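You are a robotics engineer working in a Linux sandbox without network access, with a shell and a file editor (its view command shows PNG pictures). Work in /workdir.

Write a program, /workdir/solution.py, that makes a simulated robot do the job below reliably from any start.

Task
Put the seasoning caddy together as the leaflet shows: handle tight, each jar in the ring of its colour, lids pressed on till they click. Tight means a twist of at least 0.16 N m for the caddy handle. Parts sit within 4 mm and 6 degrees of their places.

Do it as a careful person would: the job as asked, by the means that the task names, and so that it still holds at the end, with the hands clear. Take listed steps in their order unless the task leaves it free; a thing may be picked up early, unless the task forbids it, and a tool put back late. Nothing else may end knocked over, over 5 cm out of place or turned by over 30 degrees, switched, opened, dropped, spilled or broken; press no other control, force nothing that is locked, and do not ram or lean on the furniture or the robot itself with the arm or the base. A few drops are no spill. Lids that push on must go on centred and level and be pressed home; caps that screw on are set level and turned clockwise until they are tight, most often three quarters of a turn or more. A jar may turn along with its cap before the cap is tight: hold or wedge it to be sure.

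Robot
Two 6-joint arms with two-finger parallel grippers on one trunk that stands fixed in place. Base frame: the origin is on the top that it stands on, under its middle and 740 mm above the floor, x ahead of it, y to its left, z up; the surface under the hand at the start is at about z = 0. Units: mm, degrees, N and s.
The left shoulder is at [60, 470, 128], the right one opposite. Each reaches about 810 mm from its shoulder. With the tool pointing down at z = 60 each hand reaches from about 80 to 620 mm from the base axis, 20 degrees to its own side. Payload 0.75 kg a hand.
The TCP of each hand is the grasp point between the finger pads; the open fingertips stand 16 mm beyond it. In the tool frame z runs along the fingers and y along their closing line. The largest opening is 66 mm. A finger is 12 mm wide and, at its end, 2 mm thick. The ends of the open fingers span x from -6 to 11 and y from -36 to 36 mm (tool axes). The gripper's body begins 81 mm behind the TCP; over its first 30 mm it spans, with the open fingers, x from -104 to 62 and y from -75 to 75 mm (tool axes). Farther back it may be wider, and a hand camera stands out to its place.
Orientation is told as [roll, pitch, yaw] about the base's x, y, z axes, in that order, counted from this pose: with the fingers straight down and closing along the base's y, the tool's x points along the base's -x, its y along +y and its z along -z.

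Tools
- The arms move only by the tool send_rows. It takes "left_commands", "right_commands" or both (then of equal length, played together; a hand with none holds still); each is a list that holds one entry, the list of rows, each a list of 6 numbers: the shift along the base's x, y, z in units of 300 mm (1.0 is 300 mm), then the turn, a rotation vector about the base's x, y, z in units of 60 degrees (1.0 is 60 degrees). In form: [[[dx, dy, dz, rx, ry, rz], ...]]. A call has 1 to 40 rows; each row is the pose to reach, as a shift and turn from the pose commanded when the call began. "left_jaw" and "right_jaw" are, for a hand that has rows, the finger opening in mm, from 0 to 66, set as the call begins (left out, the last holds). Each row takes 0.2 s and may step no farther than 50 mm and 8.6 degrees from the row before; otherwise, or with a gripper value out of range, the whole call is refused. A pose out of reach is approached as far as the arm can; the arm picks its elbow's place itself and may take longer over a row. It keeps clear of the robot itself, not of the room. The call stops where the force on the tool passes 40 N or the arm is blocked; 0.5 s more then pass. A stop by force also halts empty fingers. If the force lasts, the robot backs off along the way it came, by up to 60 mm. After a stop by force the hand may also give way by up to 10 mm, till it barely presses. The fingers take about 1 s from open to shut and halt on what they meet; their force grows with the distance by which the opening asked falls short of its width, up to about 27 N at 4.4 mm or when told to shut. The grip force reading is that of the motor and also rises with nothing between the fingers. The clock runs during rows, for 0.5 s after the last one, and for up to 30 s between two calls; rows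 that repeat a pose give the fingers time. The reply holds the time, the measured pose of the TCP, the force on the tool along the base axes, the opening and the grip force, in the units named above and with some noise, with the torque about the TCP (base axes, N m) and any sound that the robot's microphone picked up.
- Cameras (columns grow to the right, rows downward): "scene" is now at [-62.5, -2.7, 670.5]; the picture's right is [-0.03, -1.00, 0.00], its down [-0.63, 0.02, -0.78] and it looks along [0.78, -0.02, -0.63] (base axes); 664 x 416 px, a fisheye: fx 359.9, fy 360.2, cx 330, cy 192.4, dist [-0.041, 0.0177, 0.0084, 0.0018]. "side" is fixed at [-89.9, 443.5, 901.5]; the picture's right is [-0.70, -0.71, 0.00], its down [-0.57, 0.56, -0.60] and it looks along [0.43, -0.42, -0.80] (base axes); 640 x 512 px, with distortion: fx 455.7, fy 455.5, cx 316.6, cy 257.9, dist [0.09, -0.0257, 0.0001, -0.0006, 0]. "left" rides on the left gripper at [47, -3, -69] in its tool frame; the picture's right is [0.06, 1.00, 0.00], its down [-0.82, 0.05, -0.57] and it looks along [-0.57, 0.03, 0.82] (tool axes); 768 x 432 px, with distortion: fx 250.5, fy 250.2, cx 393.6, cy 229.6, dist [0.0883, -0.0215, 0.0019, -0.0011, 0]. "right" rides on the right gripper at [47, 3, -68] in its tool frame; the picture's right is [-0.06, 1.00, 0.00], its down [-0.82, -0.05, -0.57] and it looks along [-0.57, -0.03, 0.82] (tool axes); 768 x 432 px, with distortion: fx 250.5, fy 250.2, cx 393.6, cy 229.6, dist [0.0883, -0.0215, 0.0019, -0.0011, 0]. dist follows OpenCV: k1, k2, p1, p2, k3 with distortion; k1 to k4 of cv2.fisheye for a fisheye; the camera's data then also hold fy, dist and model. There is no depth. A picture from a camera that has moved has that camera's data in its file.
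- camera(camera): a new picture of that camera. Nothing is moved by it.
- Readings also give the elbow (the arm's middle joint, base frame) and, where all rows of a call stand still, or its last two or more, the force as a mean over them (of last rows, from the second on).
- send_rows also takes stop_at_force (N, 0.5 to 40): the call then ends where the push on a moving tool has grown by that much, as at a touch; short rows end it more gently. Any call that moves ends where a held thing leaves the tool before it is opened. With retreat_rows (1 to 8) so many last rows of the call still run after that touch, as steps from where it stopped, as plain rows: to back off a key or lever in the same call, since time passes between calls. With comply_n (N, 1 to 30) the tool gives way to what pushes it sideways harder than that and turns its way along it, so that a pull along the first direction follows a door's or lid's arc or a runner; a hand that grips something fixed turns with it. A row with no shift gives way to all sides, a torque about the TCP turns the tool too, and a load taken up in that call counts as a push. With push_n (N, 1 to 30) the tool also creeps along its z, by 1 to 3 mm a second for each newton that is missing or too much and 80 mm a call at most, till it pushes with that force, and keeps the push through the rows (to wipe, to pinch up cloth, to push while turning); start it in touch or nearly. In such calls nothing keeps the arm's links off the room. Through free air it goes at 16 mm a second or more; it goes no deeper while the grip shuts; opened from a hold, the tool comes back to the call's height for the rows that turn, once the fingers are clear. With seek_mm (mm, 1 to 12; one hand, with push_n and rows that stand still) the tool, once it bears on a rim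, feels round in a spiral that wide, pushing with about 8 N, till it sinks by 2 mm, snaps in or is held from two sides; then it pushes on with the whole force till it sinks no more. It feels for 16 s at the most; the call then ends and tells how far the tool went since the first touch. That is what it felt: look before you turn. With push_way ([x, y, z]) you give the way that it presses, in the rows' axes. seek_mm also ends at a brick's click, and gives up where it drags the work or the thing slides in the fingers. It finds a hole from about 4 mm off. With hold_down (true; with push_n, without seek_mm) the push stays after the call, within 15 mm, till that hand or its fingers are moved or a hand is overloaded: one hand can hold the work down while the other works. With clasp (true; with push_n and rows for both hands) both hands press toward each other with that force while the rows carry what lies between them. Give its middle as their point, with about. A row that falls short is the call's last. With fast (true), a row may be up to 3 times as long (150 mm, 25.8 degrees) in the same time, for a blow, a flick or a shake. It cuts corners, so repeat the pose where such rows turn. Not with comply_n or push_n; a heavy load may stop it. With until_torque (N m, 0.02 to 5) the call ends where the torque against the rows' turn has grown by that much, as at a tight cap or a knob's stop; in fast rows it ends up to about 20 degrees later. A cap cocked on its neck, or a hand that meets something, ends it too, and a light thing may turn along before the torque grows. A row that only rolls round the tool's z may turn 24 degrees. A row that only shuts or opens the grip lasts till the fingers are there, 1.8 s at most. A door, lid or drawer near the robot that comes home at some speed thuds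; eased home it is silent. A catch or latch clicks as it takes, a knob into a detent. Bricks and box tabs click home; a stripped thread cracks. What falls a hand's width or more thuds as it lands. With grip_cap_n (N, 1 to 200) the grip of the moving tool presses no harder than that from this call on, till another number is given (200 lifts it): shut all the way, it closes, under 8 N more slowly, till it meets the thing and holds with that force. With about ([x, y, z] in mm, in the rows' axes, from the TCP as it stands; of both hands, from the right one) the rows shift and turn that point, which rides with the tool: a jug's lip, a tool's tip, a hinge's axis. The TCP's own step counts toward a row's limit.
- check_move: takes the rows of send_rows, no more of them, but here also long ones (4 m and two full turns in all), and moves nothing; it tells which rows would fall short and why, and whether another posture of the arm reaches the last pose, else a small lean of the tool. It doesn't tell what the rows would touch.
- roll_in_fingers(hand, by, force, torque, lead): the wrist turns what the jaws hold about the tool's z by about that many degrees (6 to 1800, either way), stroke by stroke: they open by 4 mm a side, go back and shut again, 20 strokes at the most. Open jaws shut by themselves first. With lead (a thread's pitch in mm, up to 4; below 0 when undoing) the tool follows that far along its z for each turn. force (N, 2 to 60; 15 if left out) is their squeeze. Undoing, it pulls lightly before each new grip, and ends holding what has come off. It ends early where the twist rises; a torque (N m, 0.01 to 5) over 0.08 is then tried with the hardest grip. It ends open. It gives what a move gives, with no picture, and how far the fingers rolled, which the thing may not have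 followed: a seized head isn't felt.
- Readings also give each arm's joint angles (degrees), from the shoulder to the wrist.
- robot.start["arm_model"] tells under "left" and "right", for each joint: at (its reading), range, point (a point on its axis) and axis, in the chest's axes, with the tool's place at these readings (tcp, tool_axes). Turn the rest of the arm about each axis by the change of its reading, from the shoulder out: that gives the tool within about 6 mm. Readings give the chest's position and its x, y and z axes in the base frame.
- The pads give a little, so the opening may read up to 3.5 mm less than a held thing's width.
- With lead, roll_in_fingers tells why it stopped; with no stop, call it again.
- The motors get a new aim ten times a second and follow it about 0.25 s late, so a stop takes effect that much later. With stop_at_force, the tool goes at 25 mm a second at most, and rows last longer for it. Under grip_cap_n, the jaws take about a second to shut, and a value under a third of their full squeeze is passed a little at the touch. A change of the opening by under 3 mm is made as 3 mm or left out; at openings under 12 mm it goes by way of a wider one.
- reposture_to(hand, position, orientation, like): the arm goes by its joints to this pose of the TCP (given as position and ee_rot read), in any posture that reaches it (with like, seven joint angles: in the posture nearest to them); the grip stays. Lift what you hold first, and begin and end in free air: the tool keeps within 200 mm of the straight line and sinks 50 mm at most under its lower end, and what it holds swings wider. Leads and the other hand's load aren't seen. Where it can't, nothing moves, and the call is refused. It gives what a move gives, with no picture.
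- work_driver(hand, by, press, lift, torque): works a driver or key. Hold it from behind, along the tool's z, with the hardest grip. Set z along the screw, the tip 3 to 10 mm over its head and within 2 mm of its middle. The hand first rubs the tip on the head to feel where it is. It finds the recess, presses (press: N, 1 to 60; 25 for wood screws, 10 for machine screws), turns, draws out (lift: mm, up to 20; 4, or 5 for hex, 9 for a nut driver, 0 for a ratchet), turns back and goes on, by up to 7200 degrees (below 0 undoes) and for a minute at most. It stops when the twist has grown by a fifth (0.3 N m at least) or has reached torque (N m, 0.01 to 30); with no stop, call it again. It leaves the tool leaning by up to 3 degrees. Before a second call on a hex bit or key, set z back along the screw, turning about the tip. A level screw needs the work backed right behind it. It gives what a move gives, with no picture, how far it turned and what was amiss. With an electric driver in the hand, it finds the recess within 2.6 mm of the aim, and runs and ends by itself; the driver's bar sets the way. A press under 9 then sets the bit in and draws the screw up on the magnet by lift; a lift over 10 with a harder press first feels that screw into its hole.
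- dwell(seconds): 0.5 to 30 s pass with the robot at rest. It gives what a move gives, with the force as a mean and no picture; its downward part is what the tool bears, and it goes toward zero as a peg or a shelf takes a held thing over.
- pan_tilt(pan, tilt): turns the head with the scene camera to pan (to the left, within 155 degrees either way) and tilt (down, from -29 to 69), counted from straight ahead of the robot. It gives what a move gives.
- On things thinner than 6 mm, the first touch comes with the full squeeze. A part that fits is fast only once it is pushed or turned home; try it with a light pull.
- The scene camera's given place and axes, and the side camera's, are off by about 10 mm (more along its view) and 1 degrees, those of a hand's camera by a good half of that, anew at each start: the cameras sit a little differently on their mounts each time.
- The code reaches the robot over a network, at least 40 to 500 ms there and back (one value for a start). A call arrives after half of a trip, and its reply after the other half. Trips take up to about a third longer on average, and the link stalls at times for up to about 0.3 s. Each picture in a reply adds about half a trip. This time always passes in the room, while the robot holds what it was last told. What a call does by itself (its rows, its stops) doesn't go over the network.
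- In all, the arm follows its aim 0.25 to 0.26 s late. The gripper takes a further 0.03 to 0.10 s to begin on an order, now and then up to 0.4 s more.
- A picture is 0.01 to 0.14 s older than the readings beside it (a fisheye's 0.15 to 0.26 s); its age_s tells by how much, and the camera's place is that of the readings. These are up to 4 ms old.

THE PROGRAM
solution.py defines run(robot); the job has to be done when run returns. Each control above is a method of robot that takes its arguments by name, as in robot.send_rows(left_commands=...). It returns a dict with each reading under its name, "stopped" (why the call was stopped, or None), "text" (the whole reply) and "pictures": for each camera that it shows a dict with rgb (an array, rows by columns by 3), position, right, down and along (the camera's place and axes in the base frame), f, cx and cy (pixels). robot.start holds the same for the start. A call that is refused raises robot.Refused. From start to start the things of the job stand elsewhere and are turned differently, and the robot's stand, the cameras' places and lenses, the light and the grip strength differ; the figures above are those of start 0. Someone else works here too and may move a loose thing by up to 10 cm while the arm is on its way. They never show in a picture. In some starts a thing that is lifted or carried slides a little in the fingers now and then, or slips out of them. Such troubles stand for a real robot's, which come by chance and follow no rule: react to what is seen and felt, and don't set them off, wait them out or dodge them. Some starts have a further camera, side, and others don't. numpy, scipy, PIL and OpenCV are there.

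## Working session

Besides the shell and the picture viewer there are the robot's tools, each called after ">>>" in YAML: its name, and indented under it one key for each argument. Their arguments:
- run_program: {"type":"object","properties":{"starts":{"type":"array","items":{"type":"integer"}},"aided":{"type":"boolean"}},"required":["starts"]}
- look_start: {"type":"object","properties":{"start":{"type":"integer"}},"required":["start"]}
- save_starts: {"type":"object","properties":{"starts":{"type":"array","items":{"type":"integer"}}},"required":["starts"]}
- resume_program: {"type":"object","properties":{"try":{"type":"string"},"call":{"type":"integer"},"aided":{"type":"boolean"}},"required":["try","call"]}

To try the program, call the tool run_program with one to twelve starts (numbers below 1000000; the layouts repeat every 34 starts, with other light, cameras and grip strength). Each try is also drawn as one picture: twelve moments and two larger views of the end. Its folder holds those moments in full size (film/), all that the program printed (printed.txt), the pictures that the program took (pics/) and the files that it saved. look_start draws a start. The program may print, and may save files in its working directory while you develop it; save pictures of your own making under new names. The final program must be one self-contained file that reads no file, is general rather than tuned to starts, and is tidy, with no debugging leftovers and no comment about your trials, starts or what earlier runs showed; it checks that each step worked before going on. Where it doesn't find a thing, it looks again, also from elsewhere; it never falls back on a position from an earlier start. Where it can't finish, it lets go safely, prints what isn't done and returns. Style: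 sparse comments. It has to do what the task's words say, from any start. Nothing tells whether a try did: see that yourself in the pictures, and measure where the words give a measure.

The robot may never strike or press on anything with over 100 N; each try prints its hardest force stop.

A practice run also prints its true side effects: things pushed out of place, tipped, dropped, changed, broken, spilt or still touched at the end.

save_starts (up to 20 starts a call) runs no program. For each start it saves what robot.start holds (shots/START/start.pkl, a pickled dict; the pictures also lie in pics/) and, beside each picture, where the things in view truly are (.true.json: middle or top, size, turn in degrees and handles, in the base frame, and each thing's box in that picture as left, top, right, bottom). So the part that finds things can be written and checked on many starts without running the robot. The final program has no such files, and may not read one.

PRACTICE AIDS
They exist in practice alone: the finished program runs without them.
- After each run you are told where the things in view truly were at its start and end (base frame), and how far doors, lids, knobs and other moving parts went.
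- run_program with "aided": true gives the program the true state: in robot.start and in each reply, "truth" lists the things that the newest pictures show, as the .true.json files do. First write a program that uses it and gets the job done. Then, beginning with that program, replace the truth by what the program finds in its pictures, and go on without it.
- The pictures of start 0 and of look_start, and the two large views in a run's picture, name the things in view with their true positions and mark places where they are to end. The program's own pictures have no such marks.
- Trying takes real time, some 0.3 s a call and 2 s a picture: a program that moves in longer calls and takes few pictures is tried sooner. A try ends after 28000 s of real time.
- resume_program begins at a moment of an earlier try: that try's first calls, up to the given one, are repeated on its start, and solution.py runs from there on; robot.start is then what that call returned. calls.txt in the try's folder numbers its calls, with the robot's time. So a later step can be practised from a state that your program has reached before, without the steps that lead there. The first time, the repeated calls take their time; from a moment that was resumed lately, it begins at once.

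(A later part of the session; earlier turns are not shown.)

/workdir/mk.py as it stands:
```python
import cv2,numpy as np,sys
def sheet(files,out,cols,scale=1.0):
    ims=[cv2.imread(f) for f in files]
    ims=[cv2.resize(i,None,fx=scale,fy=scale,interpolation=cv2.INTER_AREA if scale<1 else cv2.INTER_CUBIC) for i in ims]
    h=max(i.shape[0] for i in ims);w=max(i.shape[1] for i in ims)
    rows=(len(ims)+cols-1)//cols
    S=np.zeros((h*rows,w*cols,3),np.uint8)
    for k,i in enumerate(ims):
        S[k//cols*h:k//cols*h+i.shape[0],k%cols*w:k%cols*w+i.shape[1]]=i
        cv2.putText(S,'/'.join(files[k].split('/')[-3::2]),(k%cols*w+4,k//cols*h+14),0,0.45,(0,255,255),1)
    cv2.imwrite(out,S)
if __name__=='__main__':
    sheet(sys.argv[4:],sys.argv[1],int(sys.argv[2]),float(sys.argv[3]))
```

View /workdir/view/a.png

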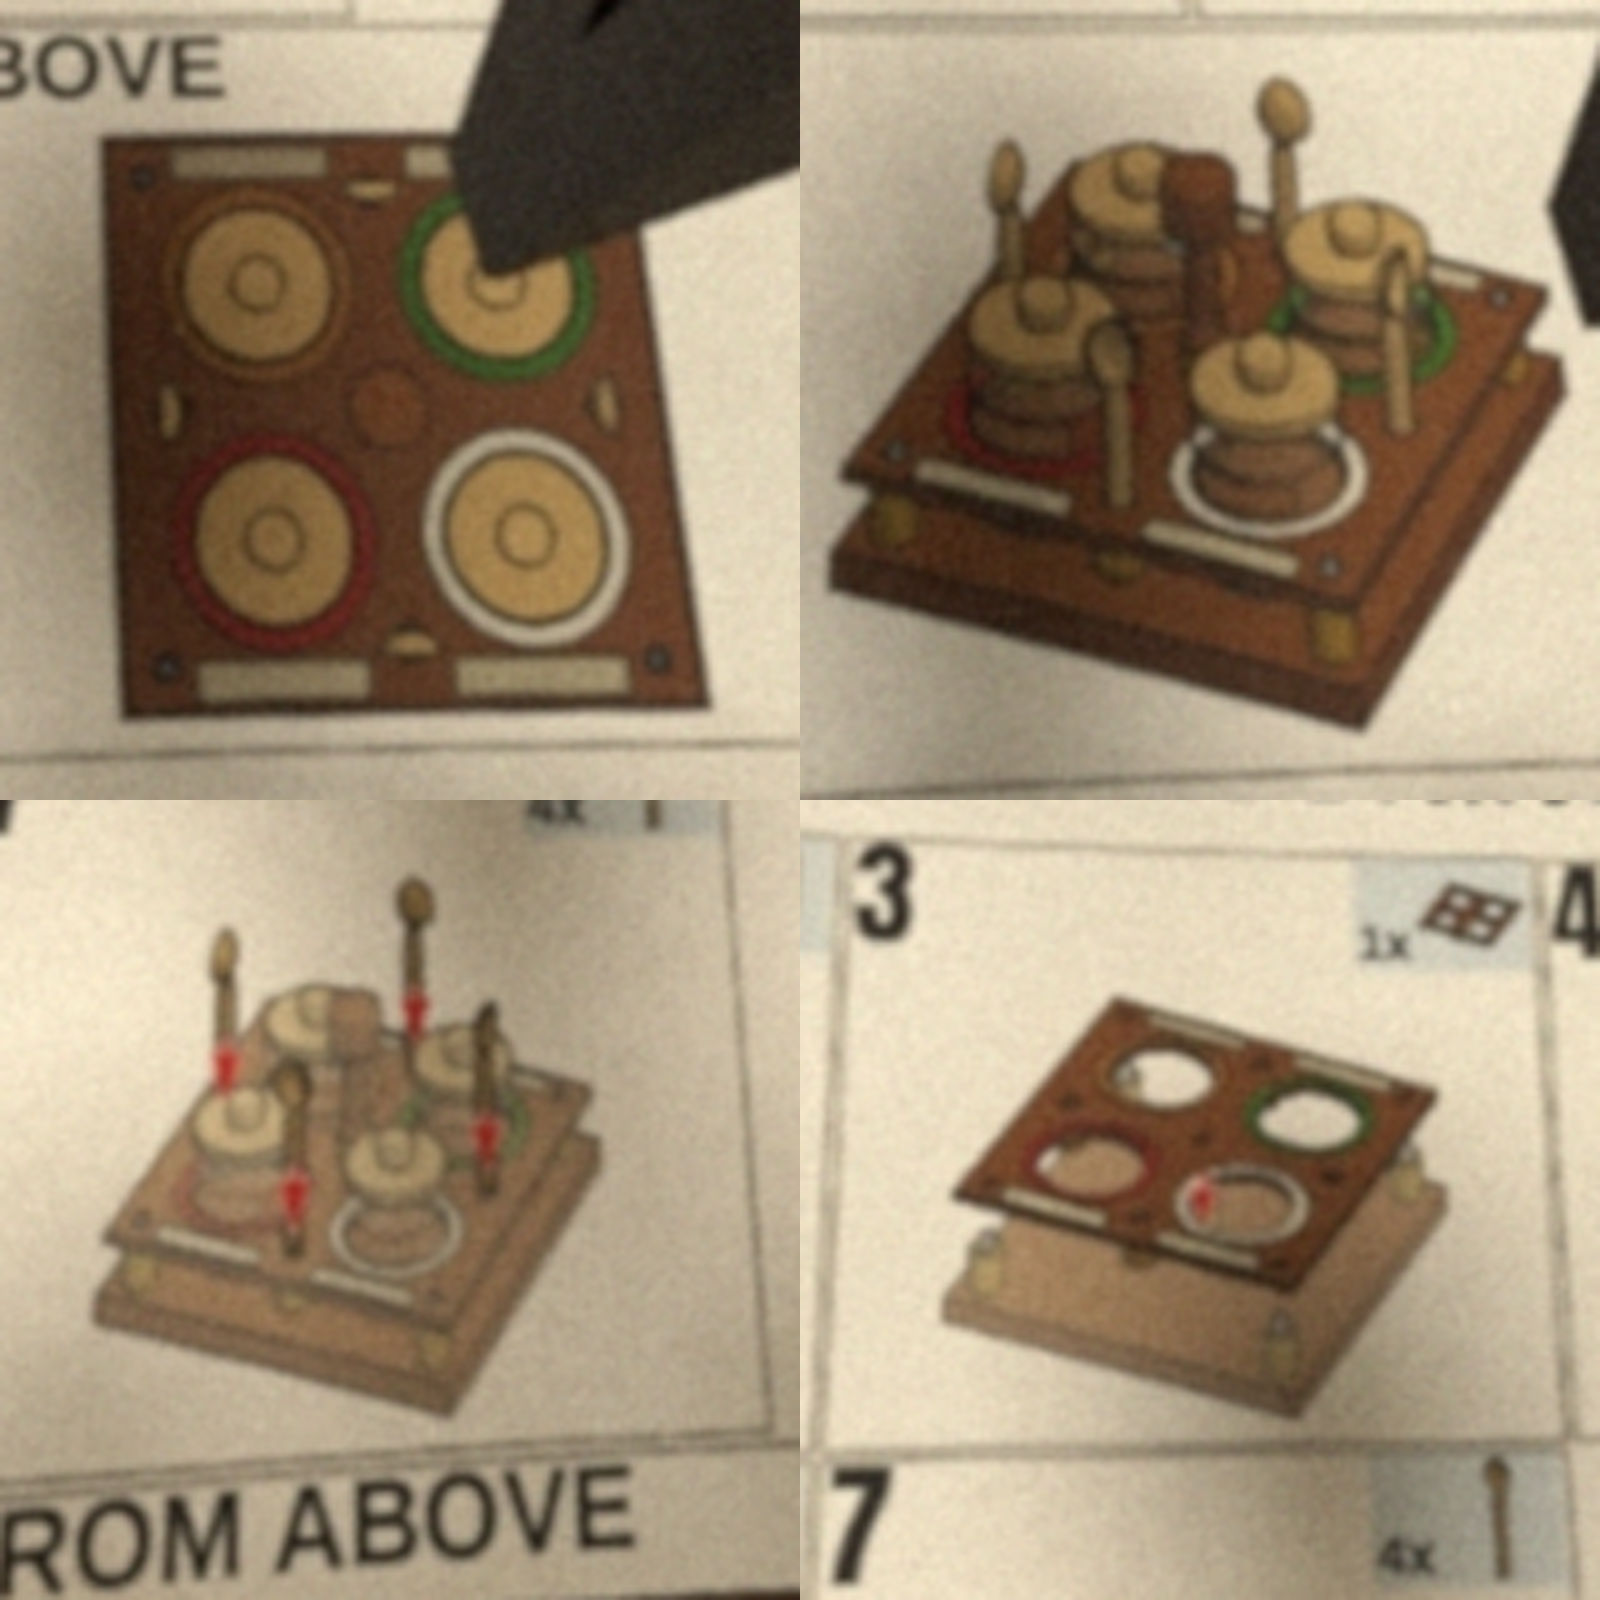

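View /workdir/view/b.png

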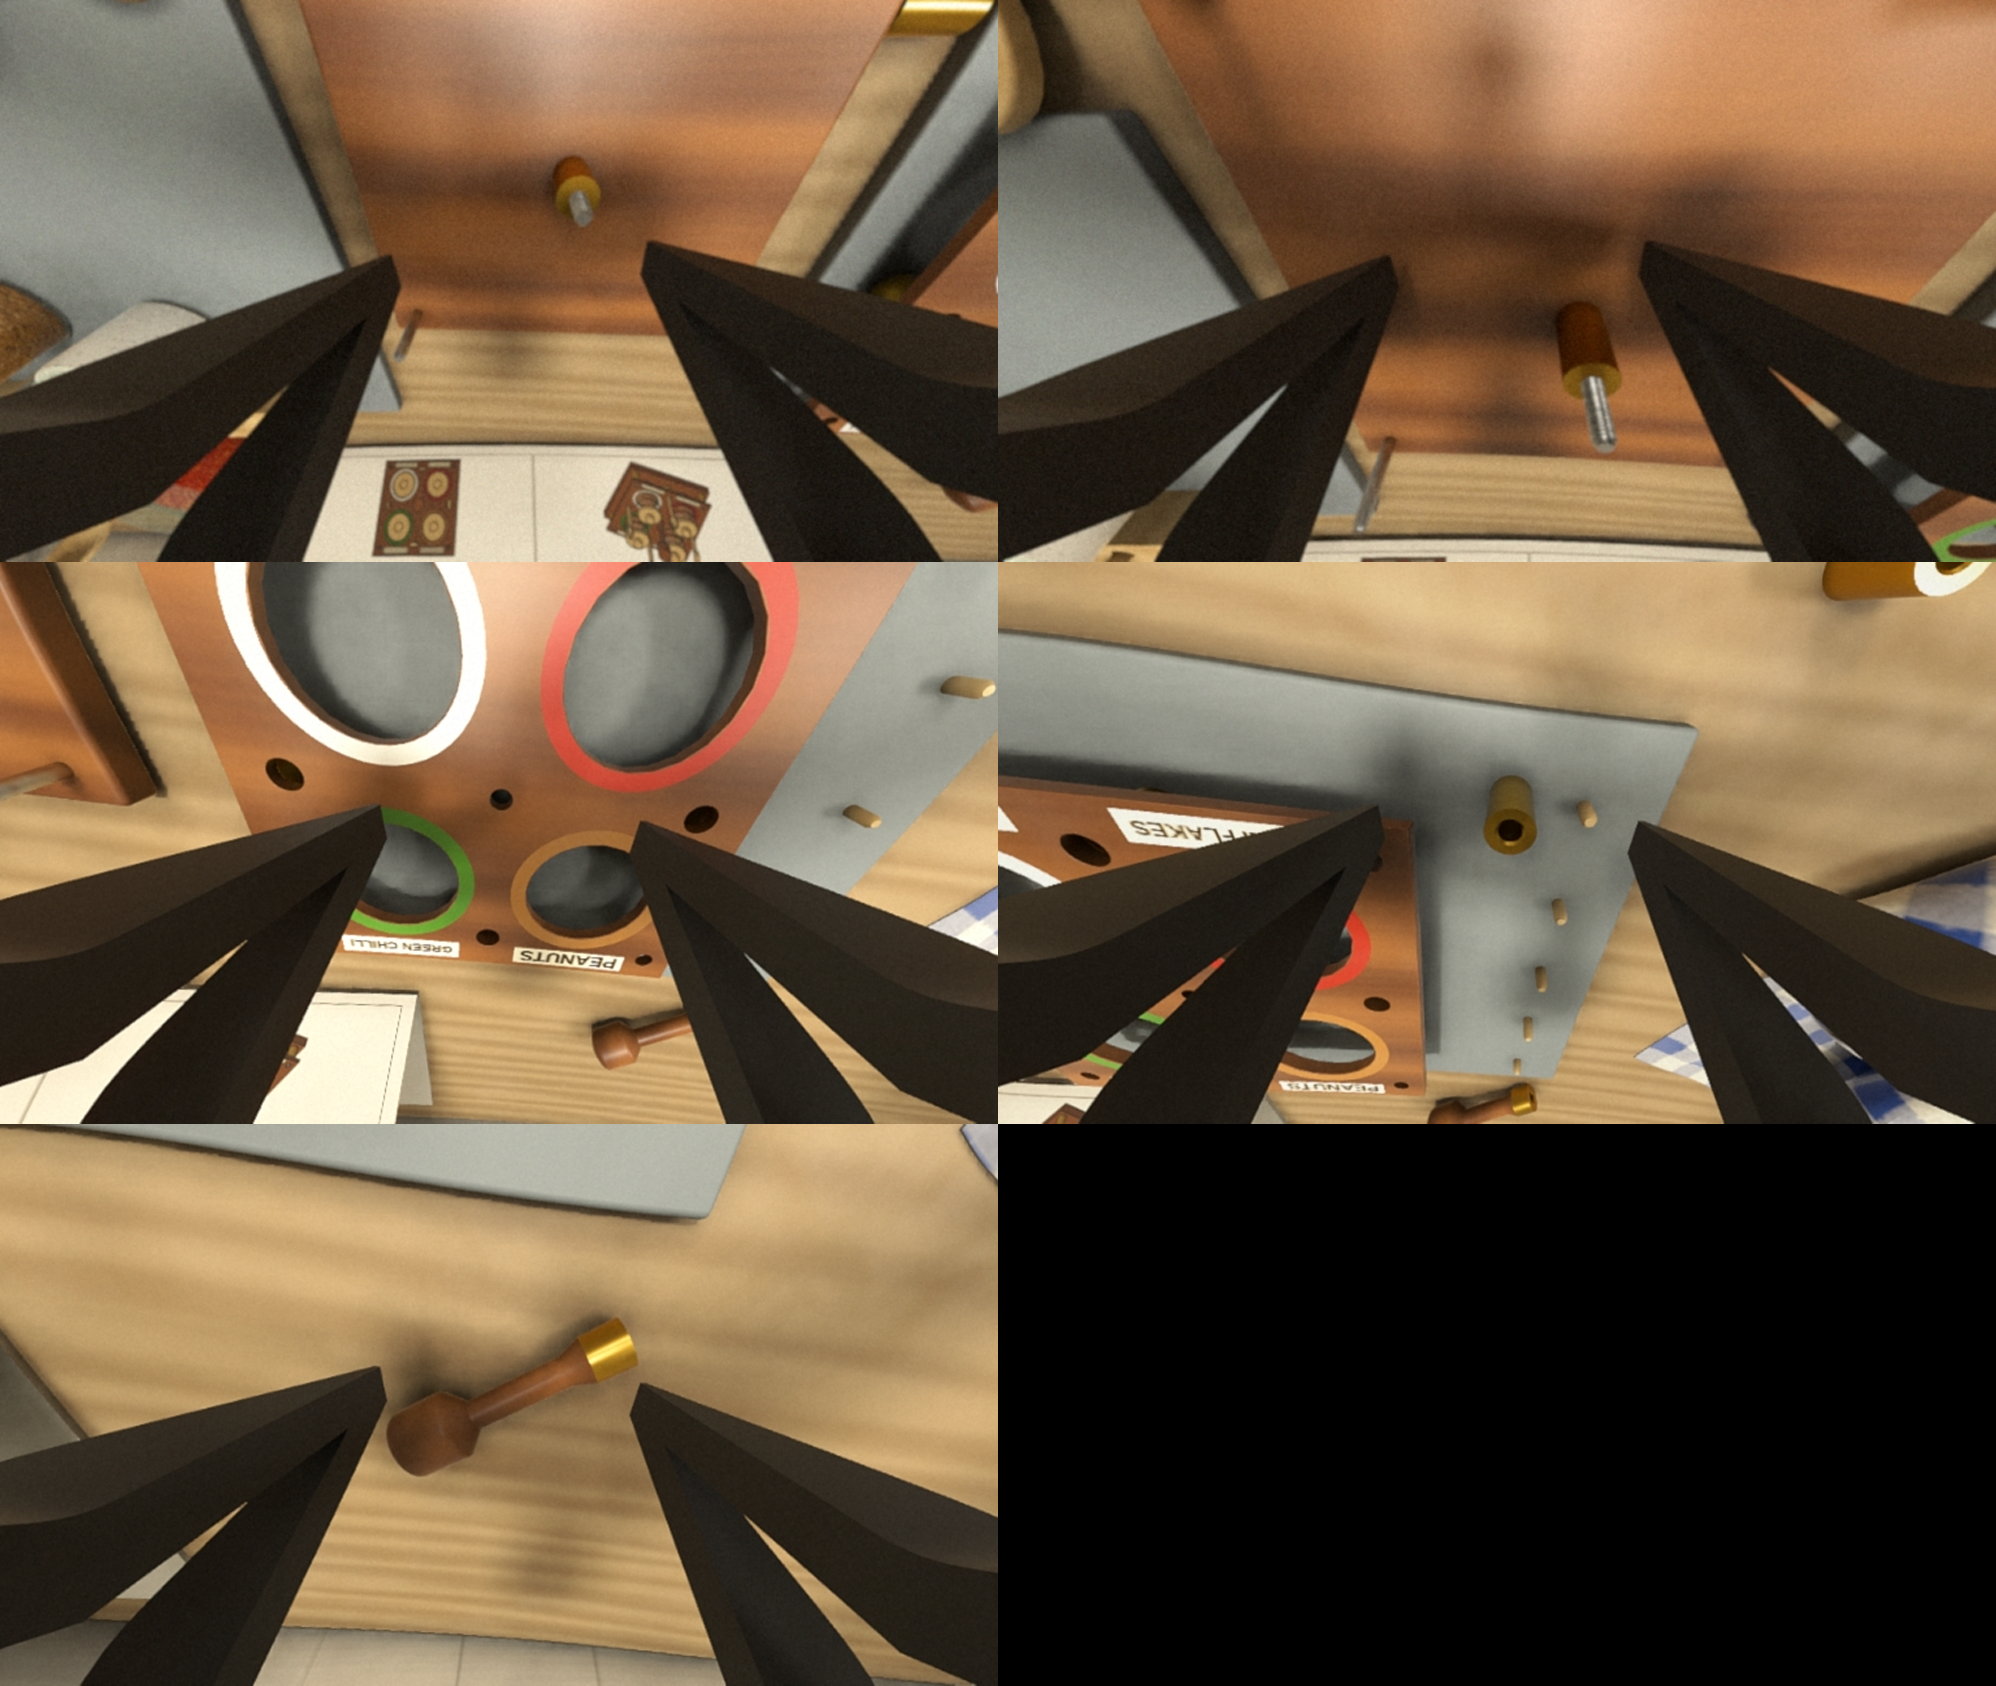

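```bash
cd /workdir; which gcc cc g++ clang tcc; python3 -c "
import numpy; numpy.show_config()" | grep -i -A3 'blas' | head; lscpu | grep -i 'model name\|flags' | cut -c1-300; df -h /workdir | tail -1
mkdir -p dev; cat > dev/rec.py <<'E'
import pickle, numpy as np, os, cv2
class Rec:
    def __init__(s,robot):
        s.r=robot; s.Refused=robot.Refused; s.start=robot.start; s.n=0
        s.f=open('log.pkl','wb'); s.put('start',{},robot.start)
    def put(s,name,k,r):
        d=dict(r); d['pictures']={}
        for c,p in r.get('pictures',{}).items():
            q={a:b for a,b in p.items() if a!='rgb'}
            q['jpg']=cv2.imencode('.jpg',p['rgb'][...,::-1],[cv2.IMWRITE_JPEG_QUALITY,98,cv2.IMWRITE_JPEG_SAMPLING_FACTOR,cv2.IMWRITE_JPEG_SAMPLING_FACTOR_444])[1]
            d['pictures'][c]=q
        pickle.dump((s.n,name,k,d),s.f); s.f.flush()
    def __getattr__(s,name):
        def call(**k):
            s.n+=1
            r=getattr(s.r,name)(**k); s.put(name,k,r); return r
        return call
def load(path,pics=True):
    out=[]
    with open(path if path.endswith('.pkl') else path+'/log.pkl','rb') as f:
        while True:
            try: e=pickle.load(f)
            except EOFError: break
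            if pics:
                for p in e[3]['pictures'].values(): p['rgb']=cv2.imdecode(p.pop('jpg'),1)[...,::-1].copy()
            out.append(e)
    return out
E
cat > solution.py <<'E'
import sys,os; sys.path.insert(0,'/workdir/dev')
import numpy as np, cv2, pickle,time
from rec import Rec
from scipy.spatial.transform import Rotation as Rot
def run(robot):
    print(os.getcwd(),os.cpu_count())
    robot=Rec(robot)
    s=robot.start
    T={t['name']:t for t in s['truth']}
    cmd={h:[np.array(s[h+'_position'],float),Rot.from_euler('xyz',s[h+'_ee_rot'],degrees=True)] for h in('left','right')}
    def go(h,p,R,**k):
        p0,R0=cmd[h]
        d=np.array(p,float)-p0; rv=(R*R0.inv()).as_rotvec(degrees=True)
        n=int(max(np.linalg.norm(d)/35,np.linalg.norm(rv)/8))+1
        rows=[list(d*i/n/300)+list(rv*i/n/60) for i in range(1,n+1)]
        r=robot.send_rows(**{h+'_commands':[rows]},**k)
        cmd[h]=[np.array(p,float),R]
        print(np.round(p),R.as_euler('xyz',degrees=True).round(1),r[h+'_position'],r[h+'_ee_rot'],[l for l in r['text'].split('\n') if 'reach' in l])
        if 'reach' in r['text']: cmd[h]=[np.array(r[h+'_position'],float),Rot.from_euler('xyz',r[h+'_ee_rot'],degrees=True)]
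        return r
    rng=np.random.default_rng(0)
    c=np.array(T['jar holder plate']['centre']); c[2]=36
    t0=time.time()
    yaws=np.r_[np.linspace(0,110,8),np.linspace(110,-200,20),np.linspace(-200,0,12)]
    for yaw in yaws:
        tilt=rng.uniform(-1,1,2)*[12,25]*(rng.random()<.6)
        R=Rot.from_euler('ZYX',[yaw,tilt[1],tilt[0]],degrees=True)
        d=rng.uniform(80,170)
        p=c+R.apply([25+rng.normal()*15,rng.normal()*30,d])
        go('left',p,R)
        robot.camera(camera='left')
    print(time.time()-t0)
E
```

```text
    "blas": {
      "name": "scipy-openblas",
      "found": true,
      "version": "0.3.30",
      "detection method": "pkgconfig",
      "openblas configuration": "OpenBLAS 0.3.30  USE64BITINT DYNAMIC_ARCH NO_AFFINITY Haswell MAX_THREADS=64",
      "pc file directory": "/project/.openblas"
    },
/dev/vda        252G  1.6G   80G   2% /which: no gcc in (/usr/local/sbin:/usr/local/bin:/usr/sbin:/usr/bin:/sbin:/bin)
which: no cc in (/usr/local/sbin:/usr/local/bin:/usr/sbin:/usr/bin:/sbin:/bin)
which: no g++ in (/usr/local/sbin:/usr/local/bin:/usr/sbin:/usr/bin:/sbin:/bin)
which: no clang in (/usr/local/sbin:/usr/local/bin:/usr/sbin:/usr/bin:/sbin:/bin)
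which: no tcc in (/usr/local/sbin:/usr/local/bin:/usr/sbin:/usr/bin:/sbin:/bin)
numpy/__config__.py:155: UserWarning: Install `pyyaml` for better output
  warnings.warn("Install `pyyaml` for better output", stacklevel=1)
bash: lscpu: command not found
```

>>> run_program:
  starts: [2,9]
  aided: true

```text
start 2: the program ran to its end; ended at 91 s after 80 calls; force stops 0; side effects: none; picture: runs/006_start2/film.png
truly, at the start (base frame, mm): caddy base middle [259.0, -134.0, 31.0], turned -92.0 degrees; brass spacer middle [229.0, 233.0, 23.0], turned 41.0 degrees; brass spacer middle [161.0, 20.0, 13.0], turned 18.0 degrees; brass spacer middle [212.0, -22.0, 8.0], turned -1.0 degrees; brass spacer middle [159.0, 315.0, 13.0], turned -58.0 degrees; jar holder plate middle [325.0, 110.0, 23.0], turned -90.0 degrees; chilli flake jar middle [500.0, -430.0, 33.0], turned 58.0 degrees; seasoning spoon middle [420.0, -310.0, 65.0], turned -90.0 degrees; sugar jar middle [358.0, -368.0, 43.0], turned 30.0 degrees; seasoning spoon middle [420.0, -380.0, 65.0], turned -90.0 degrees; peanut jar middle [340.0, -456.0, 43.0], turned -90.0 degrees; seasoning spoon middle [420.0, -450.0, 65.0], turned -90.0 degrees; green chilli jar middle [264.0, -633.0, 33.0], turned 106.0 degrees; seasoning spoon middle [420.0, -520.0, 65.0], turned -90.0 degrees; caddy handle middle [511.0, 241.0, 12.0], turned 45.0 degrees; jar lid middle [177.0, -285.0, 15.0], turned -121.0 degrees
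truly, at the end (base frame, mm): caddy base middle [259.0, -134.0, 31.0], turned -92.0 degrees; brass spacer middle [229.0, 233.0, 23.0], turned 41.0 degrees; brass spacer middle [161.0, 20.0, 13.0], turned 18.0 degrees; brass spacer middle [212.0, -22.0, 8.0], turned -1.0 degrees; brass spacer middle [159.0, 315.0, 13.0], turned -58.0 degrees; jar holder plate middle [325.0, 110.0, 23.0], turned -90.0 degrees; chilli flake jar middle [500.0, -430.0, 33.0], turned 58.0 degrees; seasoning spoon middle [420.0, -310.0, 65.0], turned -90.0 degrees; sugar jar middle [358.0, -368.0, 43.0], turned 30.0 degrees; seasoning spoon middle [420.0, -380.0, 65.0], turned -90.0 degrees; peanut jar middle [340.0, -456.0, 43.0], turned -90.0 degrees; seasoning spoon middle [420.0, -450.0, 65.0], turned -90.0 degrees; green chilli jar middle [264.0, -633.0, 33.0], turned 106.0 degrees; seasoning spoon middle [420.0, -520.0, 65.0], turned -90.0 degrees; caddy handle middle [511.0, 241.0, 12.0], turned 45.0 degrees; jar lid middle [177.0, -285.0, 15.0], turned -121.0 degrees
 161.] [ 0.   0.  28.4] [356.2, 108.0, 146.2] [2.7, -0.2, 28.4] []
[350. 155. 200.] [ 0.   0.  12.1] [350.5, 151.6, 192.8] [1.4, -0.3, 12.5] []
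[398.  55. 167.] [10.3 23.4 -4.2] [381.7, 85.9, 175.0] [8.3, 14.8, 1.2] ['left hand out of reach, approached as far as the arm can: row 3 (row 3: joint 5 at its end (1 is at the shoulder); short by 9.0 mm and 2.0 degrees)']
[315.  69. 190.] [  0.    0.  -20.5] [316.5, 69.3, 183.4] [0.5, 1.3, -20.7] []
[356.  19. 137.] [  7.2  21.2 -36.8] [337.9, 38.0, 154.8] [5.2, 13.7, -31.4] ['left hand out of reach, approached as far as the arm can: row 3 (row 3: joint 5 at its end (1 is at the shoulder); short by 10.0 mm and 3.0 degrees)']
[337.  99. 119.] [  0.    0.  -53.2] [339.0, 99.6, 112.7] [-0.7, 1.2, -53.3] []
[362.  74. 122.] [  0.    0.  -69.5] [359.9, 76.7, 121.6] [-1.3, 0.4, -69.7] []
[284.  81. 167.] [  0.    0.  -85.8] [289.5, 80.6, 161.0] [-1.3, 0.5, -85.5] []
[291. 113. 142.] [   9.3  -13.7 -102.1] [292.2, 114.0, 139.1] [7.6, -13.1, -102.1] []
[287.  73. 150.] [   7.4    3.  -118.4] [288.4, 78.4, 149.7] [5.4, 2.3, -118.1] []
[294. 101. 173.] [  11.    -6.5 -134.7] [296.6, 100.5, 169.9] [8.9, -6.8, -134.8] []
[236. 119. 175.] [  -2.2   20.5 -151.1] [238.5, 124.1, 177.1] [-4.4, 19.2, -151.7] []
[316. 105. 179.] [ -11.8   -6.7 -167.4] [317.4, 108.2, 180.4] [-13.6, -7.6, -167.1] []
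[304. 147. 121.] [  0.    0.  176.3] [306.3, 147.1, 119.2] [-2.1, -2.2, 176.2] []
[286.  66. 144.] [  0.   0. 160.] [288.9, 71.9, 143.4] [-1.7, -2.2, 160.4] []
[285. 119. 208.] [  9.2   0.5 160. ] [290.1, 118.3, 205.4] [7.2, -1.5, 159.6] []
[304. 155. 202.] [  0.    0.  178.2] [306.3, 153.1, 201.8] [-1.5, -1.8, 177.3] []
[345. 119. 176.] [   8.7  -12.6 -163.6] [344.8, 123.1, 175.9] [6.4, -13.8, -164.3] []
[261.  46. 143.] [  -2.5   20.5 -145.5] [261.5, 50.5, 142.6] [-4.9, 19.4, -146.8] []
[304.  96. 167.] [   0.     0.  -127.3] [306.6, 96.5, 162.6] [-2.2, 0.1, -127.9] []
[275.  84. 124.] [  11.5    4.5 -109.1] [278.3, 86.2, 120.6] [9.0, 4.6, -109.9] []
[330.  92. 123.] [  0.    0.  -90.9] [330.1, 96.7, 122.7] [-1.3, 0.3, -91.9] []
[347.  31. 140.] [-10.5  11.3 -72.7] [349.1, 34.3, 138.2] [-11.2, 10.7, -73.7] []
[313.  81. 127.] [  0.    0.  -54.5] [317.7, 85.7, 121.3] [-0.4, 0.9, -55.6] []
[344.  59. 123.] [  8.9   6.7 -36.4] [346.8, 67.1, 121.6] [8.4, 6.9, -37.7] []
[319.  76. 185.] [  5.1  -2.  -18.2] [324.2, 78.3, 177.3] [6.0, -1.4, -19.4] []
[378.  79. 202.] [-7.3 15.4  0. ] [380.6, 83.9, 201.1] [-6.5, 14.5, -0.9] []
89.9860348701477

start 9: the program ran to its end; ended at 55 s after 80 calls; force stops 0; side effects: none; picture: runs/006_start9/film.png
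truly, at the start (base frame, mm): caddy base middle [319.0, -35.0, 31.0], turned -90.0 degrees; brass spacer middle [181.0, 339.0, 13.0], turned 167.0 degrees; brass spacer middle [505.0, 310.0, 13.0], turned 162.0 degrees; brass spacer middle [456.0, 416.0, 13.0], turned -131.0 degrees; brass spacer middle [235.0, 409.0, 13.0], turned -91.0 degrees; jar holder plate middle [325.0, 210.0, 23.0], turned -90.0 degrees; chilli flake jar middle [351.0, -187.0, 43.0], turned -168.0 degrees; seasoning spoon middle [437.0, -214.0, 65.0], turned -87.0 degrees; sugar jar middle [360.0, -282.0, 43.0], turned -87.0 degrees; seasoning spoon middle [440.0, -283.0, 65.0], turned -87.0 degrees; peanut jar middle [365.0, -364.0, 43.0], turned -87.0 degrees; seasoning spoon middle [444.0, -353.0, 65.0], turned -87.0 degrees; green chilli jar middle [491.0, -498.0, 38.0], turned 93.0 degrees; seasoning spoon middle [448.0, -423.0, 65.0], turned -87.0 degrees; caddy handle middle [118.0, 188.0, 12.0], turned 3.0 degrees; jar lid middle [136.0, -169.0, 13.0], turned -126.0 degrees
truly, at the end (base frame, mm): caddy base middle [319.0, -35.0, 31.0], turned -90.0 degrees; brass spacer middle [181.0, 339.0, 13.0], turned 167.0 degrees; brass spacer middle [505.0, 310.0, 13.0], turned 162.0 degrees; brass spacer middle [456.0, 416.0, 13.0], turned -131.0 degrees; brass spacer middle [235.0, 409.0, 13.0], turned -91.0 degrees; jar holder plate middle [325.0, 210.0, 23.0], turned -90.0 degrees; chilli flake jar middle [351.0, -187.0, 43.0], turned -168.0 degrees; seasoning spoon middle [437.0, -214.0, 65.0], turned -87.0 degrees; sugar jar middle [360.0, -282.0, 43.0], turned -87.0 degrees; seasoning spoon middle [440.0, -283.0, 65.0], turned -87.0 degrees; peanut jar middle [365.0, -364.0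, 43.0], turned -87.0 degrees; seasoning spoon middle [444.0, -353.0, 65.0], turned -87.0 degrees; green chilli jar middle [491.0, -498.0, 38.0], turned 93.0 degrees; seasoning spoon middle [448.0, -423.0, 65.0], turned -87.0 degrees; caddy handle middle [118.0, 188.0, 12.0], turned 3.0 degrees; jar lid middle [136.0, -169.0, 13.0], turned -126.0 degrees
188.2] [-4.2, -19.0, 93.9] []
[326. 204. 172.] [ -2.3 -15.1  77.4] [325.0, 201.8, 174.1] [-2.4, -16.8, 77.3] []
[325. 275. 106.] [-7.2 22.1 61.1] [324.0, 275.3, 112.0] [-7.2, 20.6, 61.4] []
[418. 250. 126.] [-1.4 22.7 44.7] [410.9, 251.1, 129.4] [-1.4, 22.5, 45.4] []
[359. 207. 161.] [ 0.   0.  28.4] [359.4, 205.9, 162.2] [0.2, 0.0, 28.3] []
[350. 255. 200.] [ 0.   0.  12.1] [350.5, 253.3, 202.6] [-0.1, -0.1, 12.4] []
[398. 155. 167.] [10.3 23.4 -4.2] [397.6, 157.5, 170.4] [10.0, 23.3, -3.4] []
[315. 169. 190.] [  0.    0.  -20.5] [315.9, 168.4, 192.2] [-0.3, 0.9, -20.0] []
[356. 119. 137.] [  7.2  21.2 -36.8] [355.0, 122.1, 139.5] [6.4, 21.2, -36.4] []
[337. 199. 119.] [  0.    0.  -53.2] [336.5, 198.5, 120.2] [-1.3, 1.1, -52.9] []
[362. 174. 122.] [  0.    0.  -69.5] [358.3, 177.2, 125.6] [-1.8, 0.5, -69.1] []
[284. 181. 167.] [  0.    0.  -85.8] [286.7, 180.9, 169.2] [-1.9, 0.3, -85.4] []
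[291. 213. 142.] [   9.3  -13.7 -102.1] [290.2, 213.5, 146.6] [6.8, -13.6, -102.0] []
[287. 173. 150.] [   7.4    3.  -118.4] [283.7, 176.9, 153.8] [5.1, 2.3, -117.9] []
[294. 201. 173.] [  11.    -6.5 -134.7] [294.4, 200.6, 176.8] [8.5, -7.2, -134.7] []
[236. 219. 175.] [  -2.2   20.5 -151.1] [237.3, 219.6, 181.5] [-4.3, 19.4, -151.1] []
[316. 205. 179.] [ -11.8   -6.7 -167.4] [315.0, 207.5, 184.3] [-14.2, -7.8, -166.7] []
[304. 247. 121.] [  0.    0.  176.3] [303.2, 247.1, 126.2] [-2.5, -2.0, 176.7] []
[286. 166. 144.] [  0.   0. 160.] [283.8, 170.3, 148.2] [-2.0, -1.7, 160.6] []
[285. 219. 208.] [  9.2   0.5 160. ] [286.8, 218.0, 212.2] [7.1, -1.1, 160.1] []
[304. 255. 202.] [  0.    0.  178.2] [301.9, 254.0, 210.7] [-1.4, -1.3, 177.8] []
[345. 219. 176.] [   8.7  -12.6 -163.6] [341.2, 221.6, 180.7] [6.2, -14.0, -164.0] []
[261. 146. 143.] [  -2.5   20.5 -145.5] [259.0, 149.6, 148.5] [-5.0, 19.4, -146.0] []
[304. 196. 167.] [   0.     0.  -127.3] [304.4, 195.9, 170.0] [-2.5, -0.2, -127.1] []
[275. 184. 124.] [  11.5    4.5 -109.1] [275.2, 186.3, 128.1] [9.0, 4.3, -109.6] []
[330. 192. 123.] [  0.    0.  -90.9] [325.6, 195.5, 126.7] [-1.8, 0.2, -91.6] []
[347. 131. 140.] [-10.5  11.3 -72.7] [346.2, 137.1, 143.9] [-11.9, 11.8, -72.5] []
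[313. 181. 127.] [  0.    0.  -54.5] [314.2, 182.8, 129.7] [-1.9, 0.8, -54.7] []
[344. 159. 123.] [  8.9   6.7 -36.4] [342.6, 164.6, 126.2] [7.6, 6.9, -36.4] []
[319. 176. 185.] [  5.1  -2.  -18.2] [320.5, 176.2, 186.2] [4.7, -1.5, -18.3] []
[378. 179. 202.] [-7.3 15.4  0. ] [376.0, 181.3, 205.8] [-7.5, 15.2, 0.0] []
67.55997514724731
```

```bash
cd /workdir; head -3 runs/006_start2/printed.txt; ls runs/006_start2; cat > dev/geo.py <<'E'
import numpy as np, cv2
from scipy.spatial.transform import Rotation as Rot
def pose(R=None,p=(0,0,0)):
    T=np.eye(4); T[:3,3]=p
    if R is not None: T[:3,:3]=R
    return T
def inv(T):
    return pose(T[:3,:3].T,-T[:3,:3].T@T[:3,3])
def ap(T,P): return np.asarray(P,float)@T[:3,:3].T+T[:3,3]
def rotz(a): return Rot.from_euler('z',a,degrees=True).as_matrix()
def rv(v): return Rot.from_rotvec(v,degrees=True).as_matrix()
def campose(p):
    R=np.c_[p['right'],p['down'],p['along']]
    return pose(Rot.from_matrix(R).as_matrix(),p['position'])
def proj(p,Pc):
    z=np.maximum(Pc[...,2],1e-3); x=Pc[...,0]/z; y=Pc[...,1]/z; k=p['dist']
    if p['model']=='fisheye':
        r=np.hypot(x,y)+1e-9; t=np.arctan(r); t2=t*t
        s=t*(1+t2*(k[0]+t2*(k[1]+t2*(k[2]+t2*k[3]))))/r
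        u,v=x*s,y*s
    else:
        r2=x*x+y*y; q=np.minimum(r2,3.2); s=1+q*(k[0]+q*(k[1]+q*k[4]))
        u=x*s+2*k[2]*x*y+k[3]*(r2+2*x*x); v=y*s+k[2]*(r2+2*y*y)+2*k[3]*x*y
    return np.stack([p['f']*u+p['cx'],p['fy']*v+p['cy']],-1)
def ortho(p,T,O,half,res):
    g=np.arange(-half,half,res)+res/2
    X,Y=np.meshgrid(g,-g)
    uv=proj(p,ap(inv(T)@O,np.stack([X,Y,0*X],-1))).astype(np.float32)
    return cv2.remap(p['rgb'],uv[...,0],uv[...,1],cv2.INTER_CUBIC)
E
python3 - <<'E'
import sys; sys.path.insert(0,'dev')
from geo import *; from rec import load
for s,c in((2,(325,110,36)),(9,(325,210,36))):
    L=load(f'runs/006_start{s}')
    P=[e[3]['pictures']['left'] for e in L if e[1]=='camera']
    print({k:v for k,v in P[0].items() if k!='rgb'})
    ims=[ortho(p,campose(p),pose(rotz(-90),c),120,.8) for p in P[::2]]
    for i in ims:
        cv2.rectangle(i,(34,34),(266,266),(0,255,255),1)
    if s==9: cv2.imwrite('view/a.png',np.vstack([np.hstack(ims[i:i+5]) for i in(0,5,10,15)])[...,::-1])
E
```

```text
/workdir/runs/006_start2 2
[325. 116. 120.] [  3.3 -11.5   0. ] [322.7, 121.4, 117.4] [4.4, -11.5, -0.6] []
[373. 117. 194.] [ 2.6 11.5 15.7] [371.2, 118.4, 190.1] [3.9, 10.6, 15.3] []
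calls.txt
film
film.png
log.pkl
pics
printed.txt
solution.py
{'position': array([262.9, 114.1, 173.3]), 'right': array([-0.0662,  0.9957,  0.0641]), 'down': array([ 0.6838, -0.0015,  0.7296]), 'along': array([ 0.7266,  0.0922, -0.6808]), 'f': 250.5, 'cx': 393.6, 'cy': 229.6, 'fy': 250.2, 'dist': array([ 0.0883, -0.0215,  0.0019, -0.0011,  0.    ]), 'model': 'radial', 'age_s': 0.106}
{'position': array([262.4, 209.9, 180.4]), 'right': array([-0.0571,  0.9976,  0.0386]), 'down': array([0.6888, 0.0114, 0.7249]), 'along': array([ 0.7227,  0.0681, -0.6878]), 'f': 250.5, 'cx': 393.6, 'cy': 229.6, 'fy': 250.2, 'dist': array([ 0.0883, -0.0215,  0.0019, -0.0011,  0.    ]), 'model': 'radial', 'age_s': 0.033}
```

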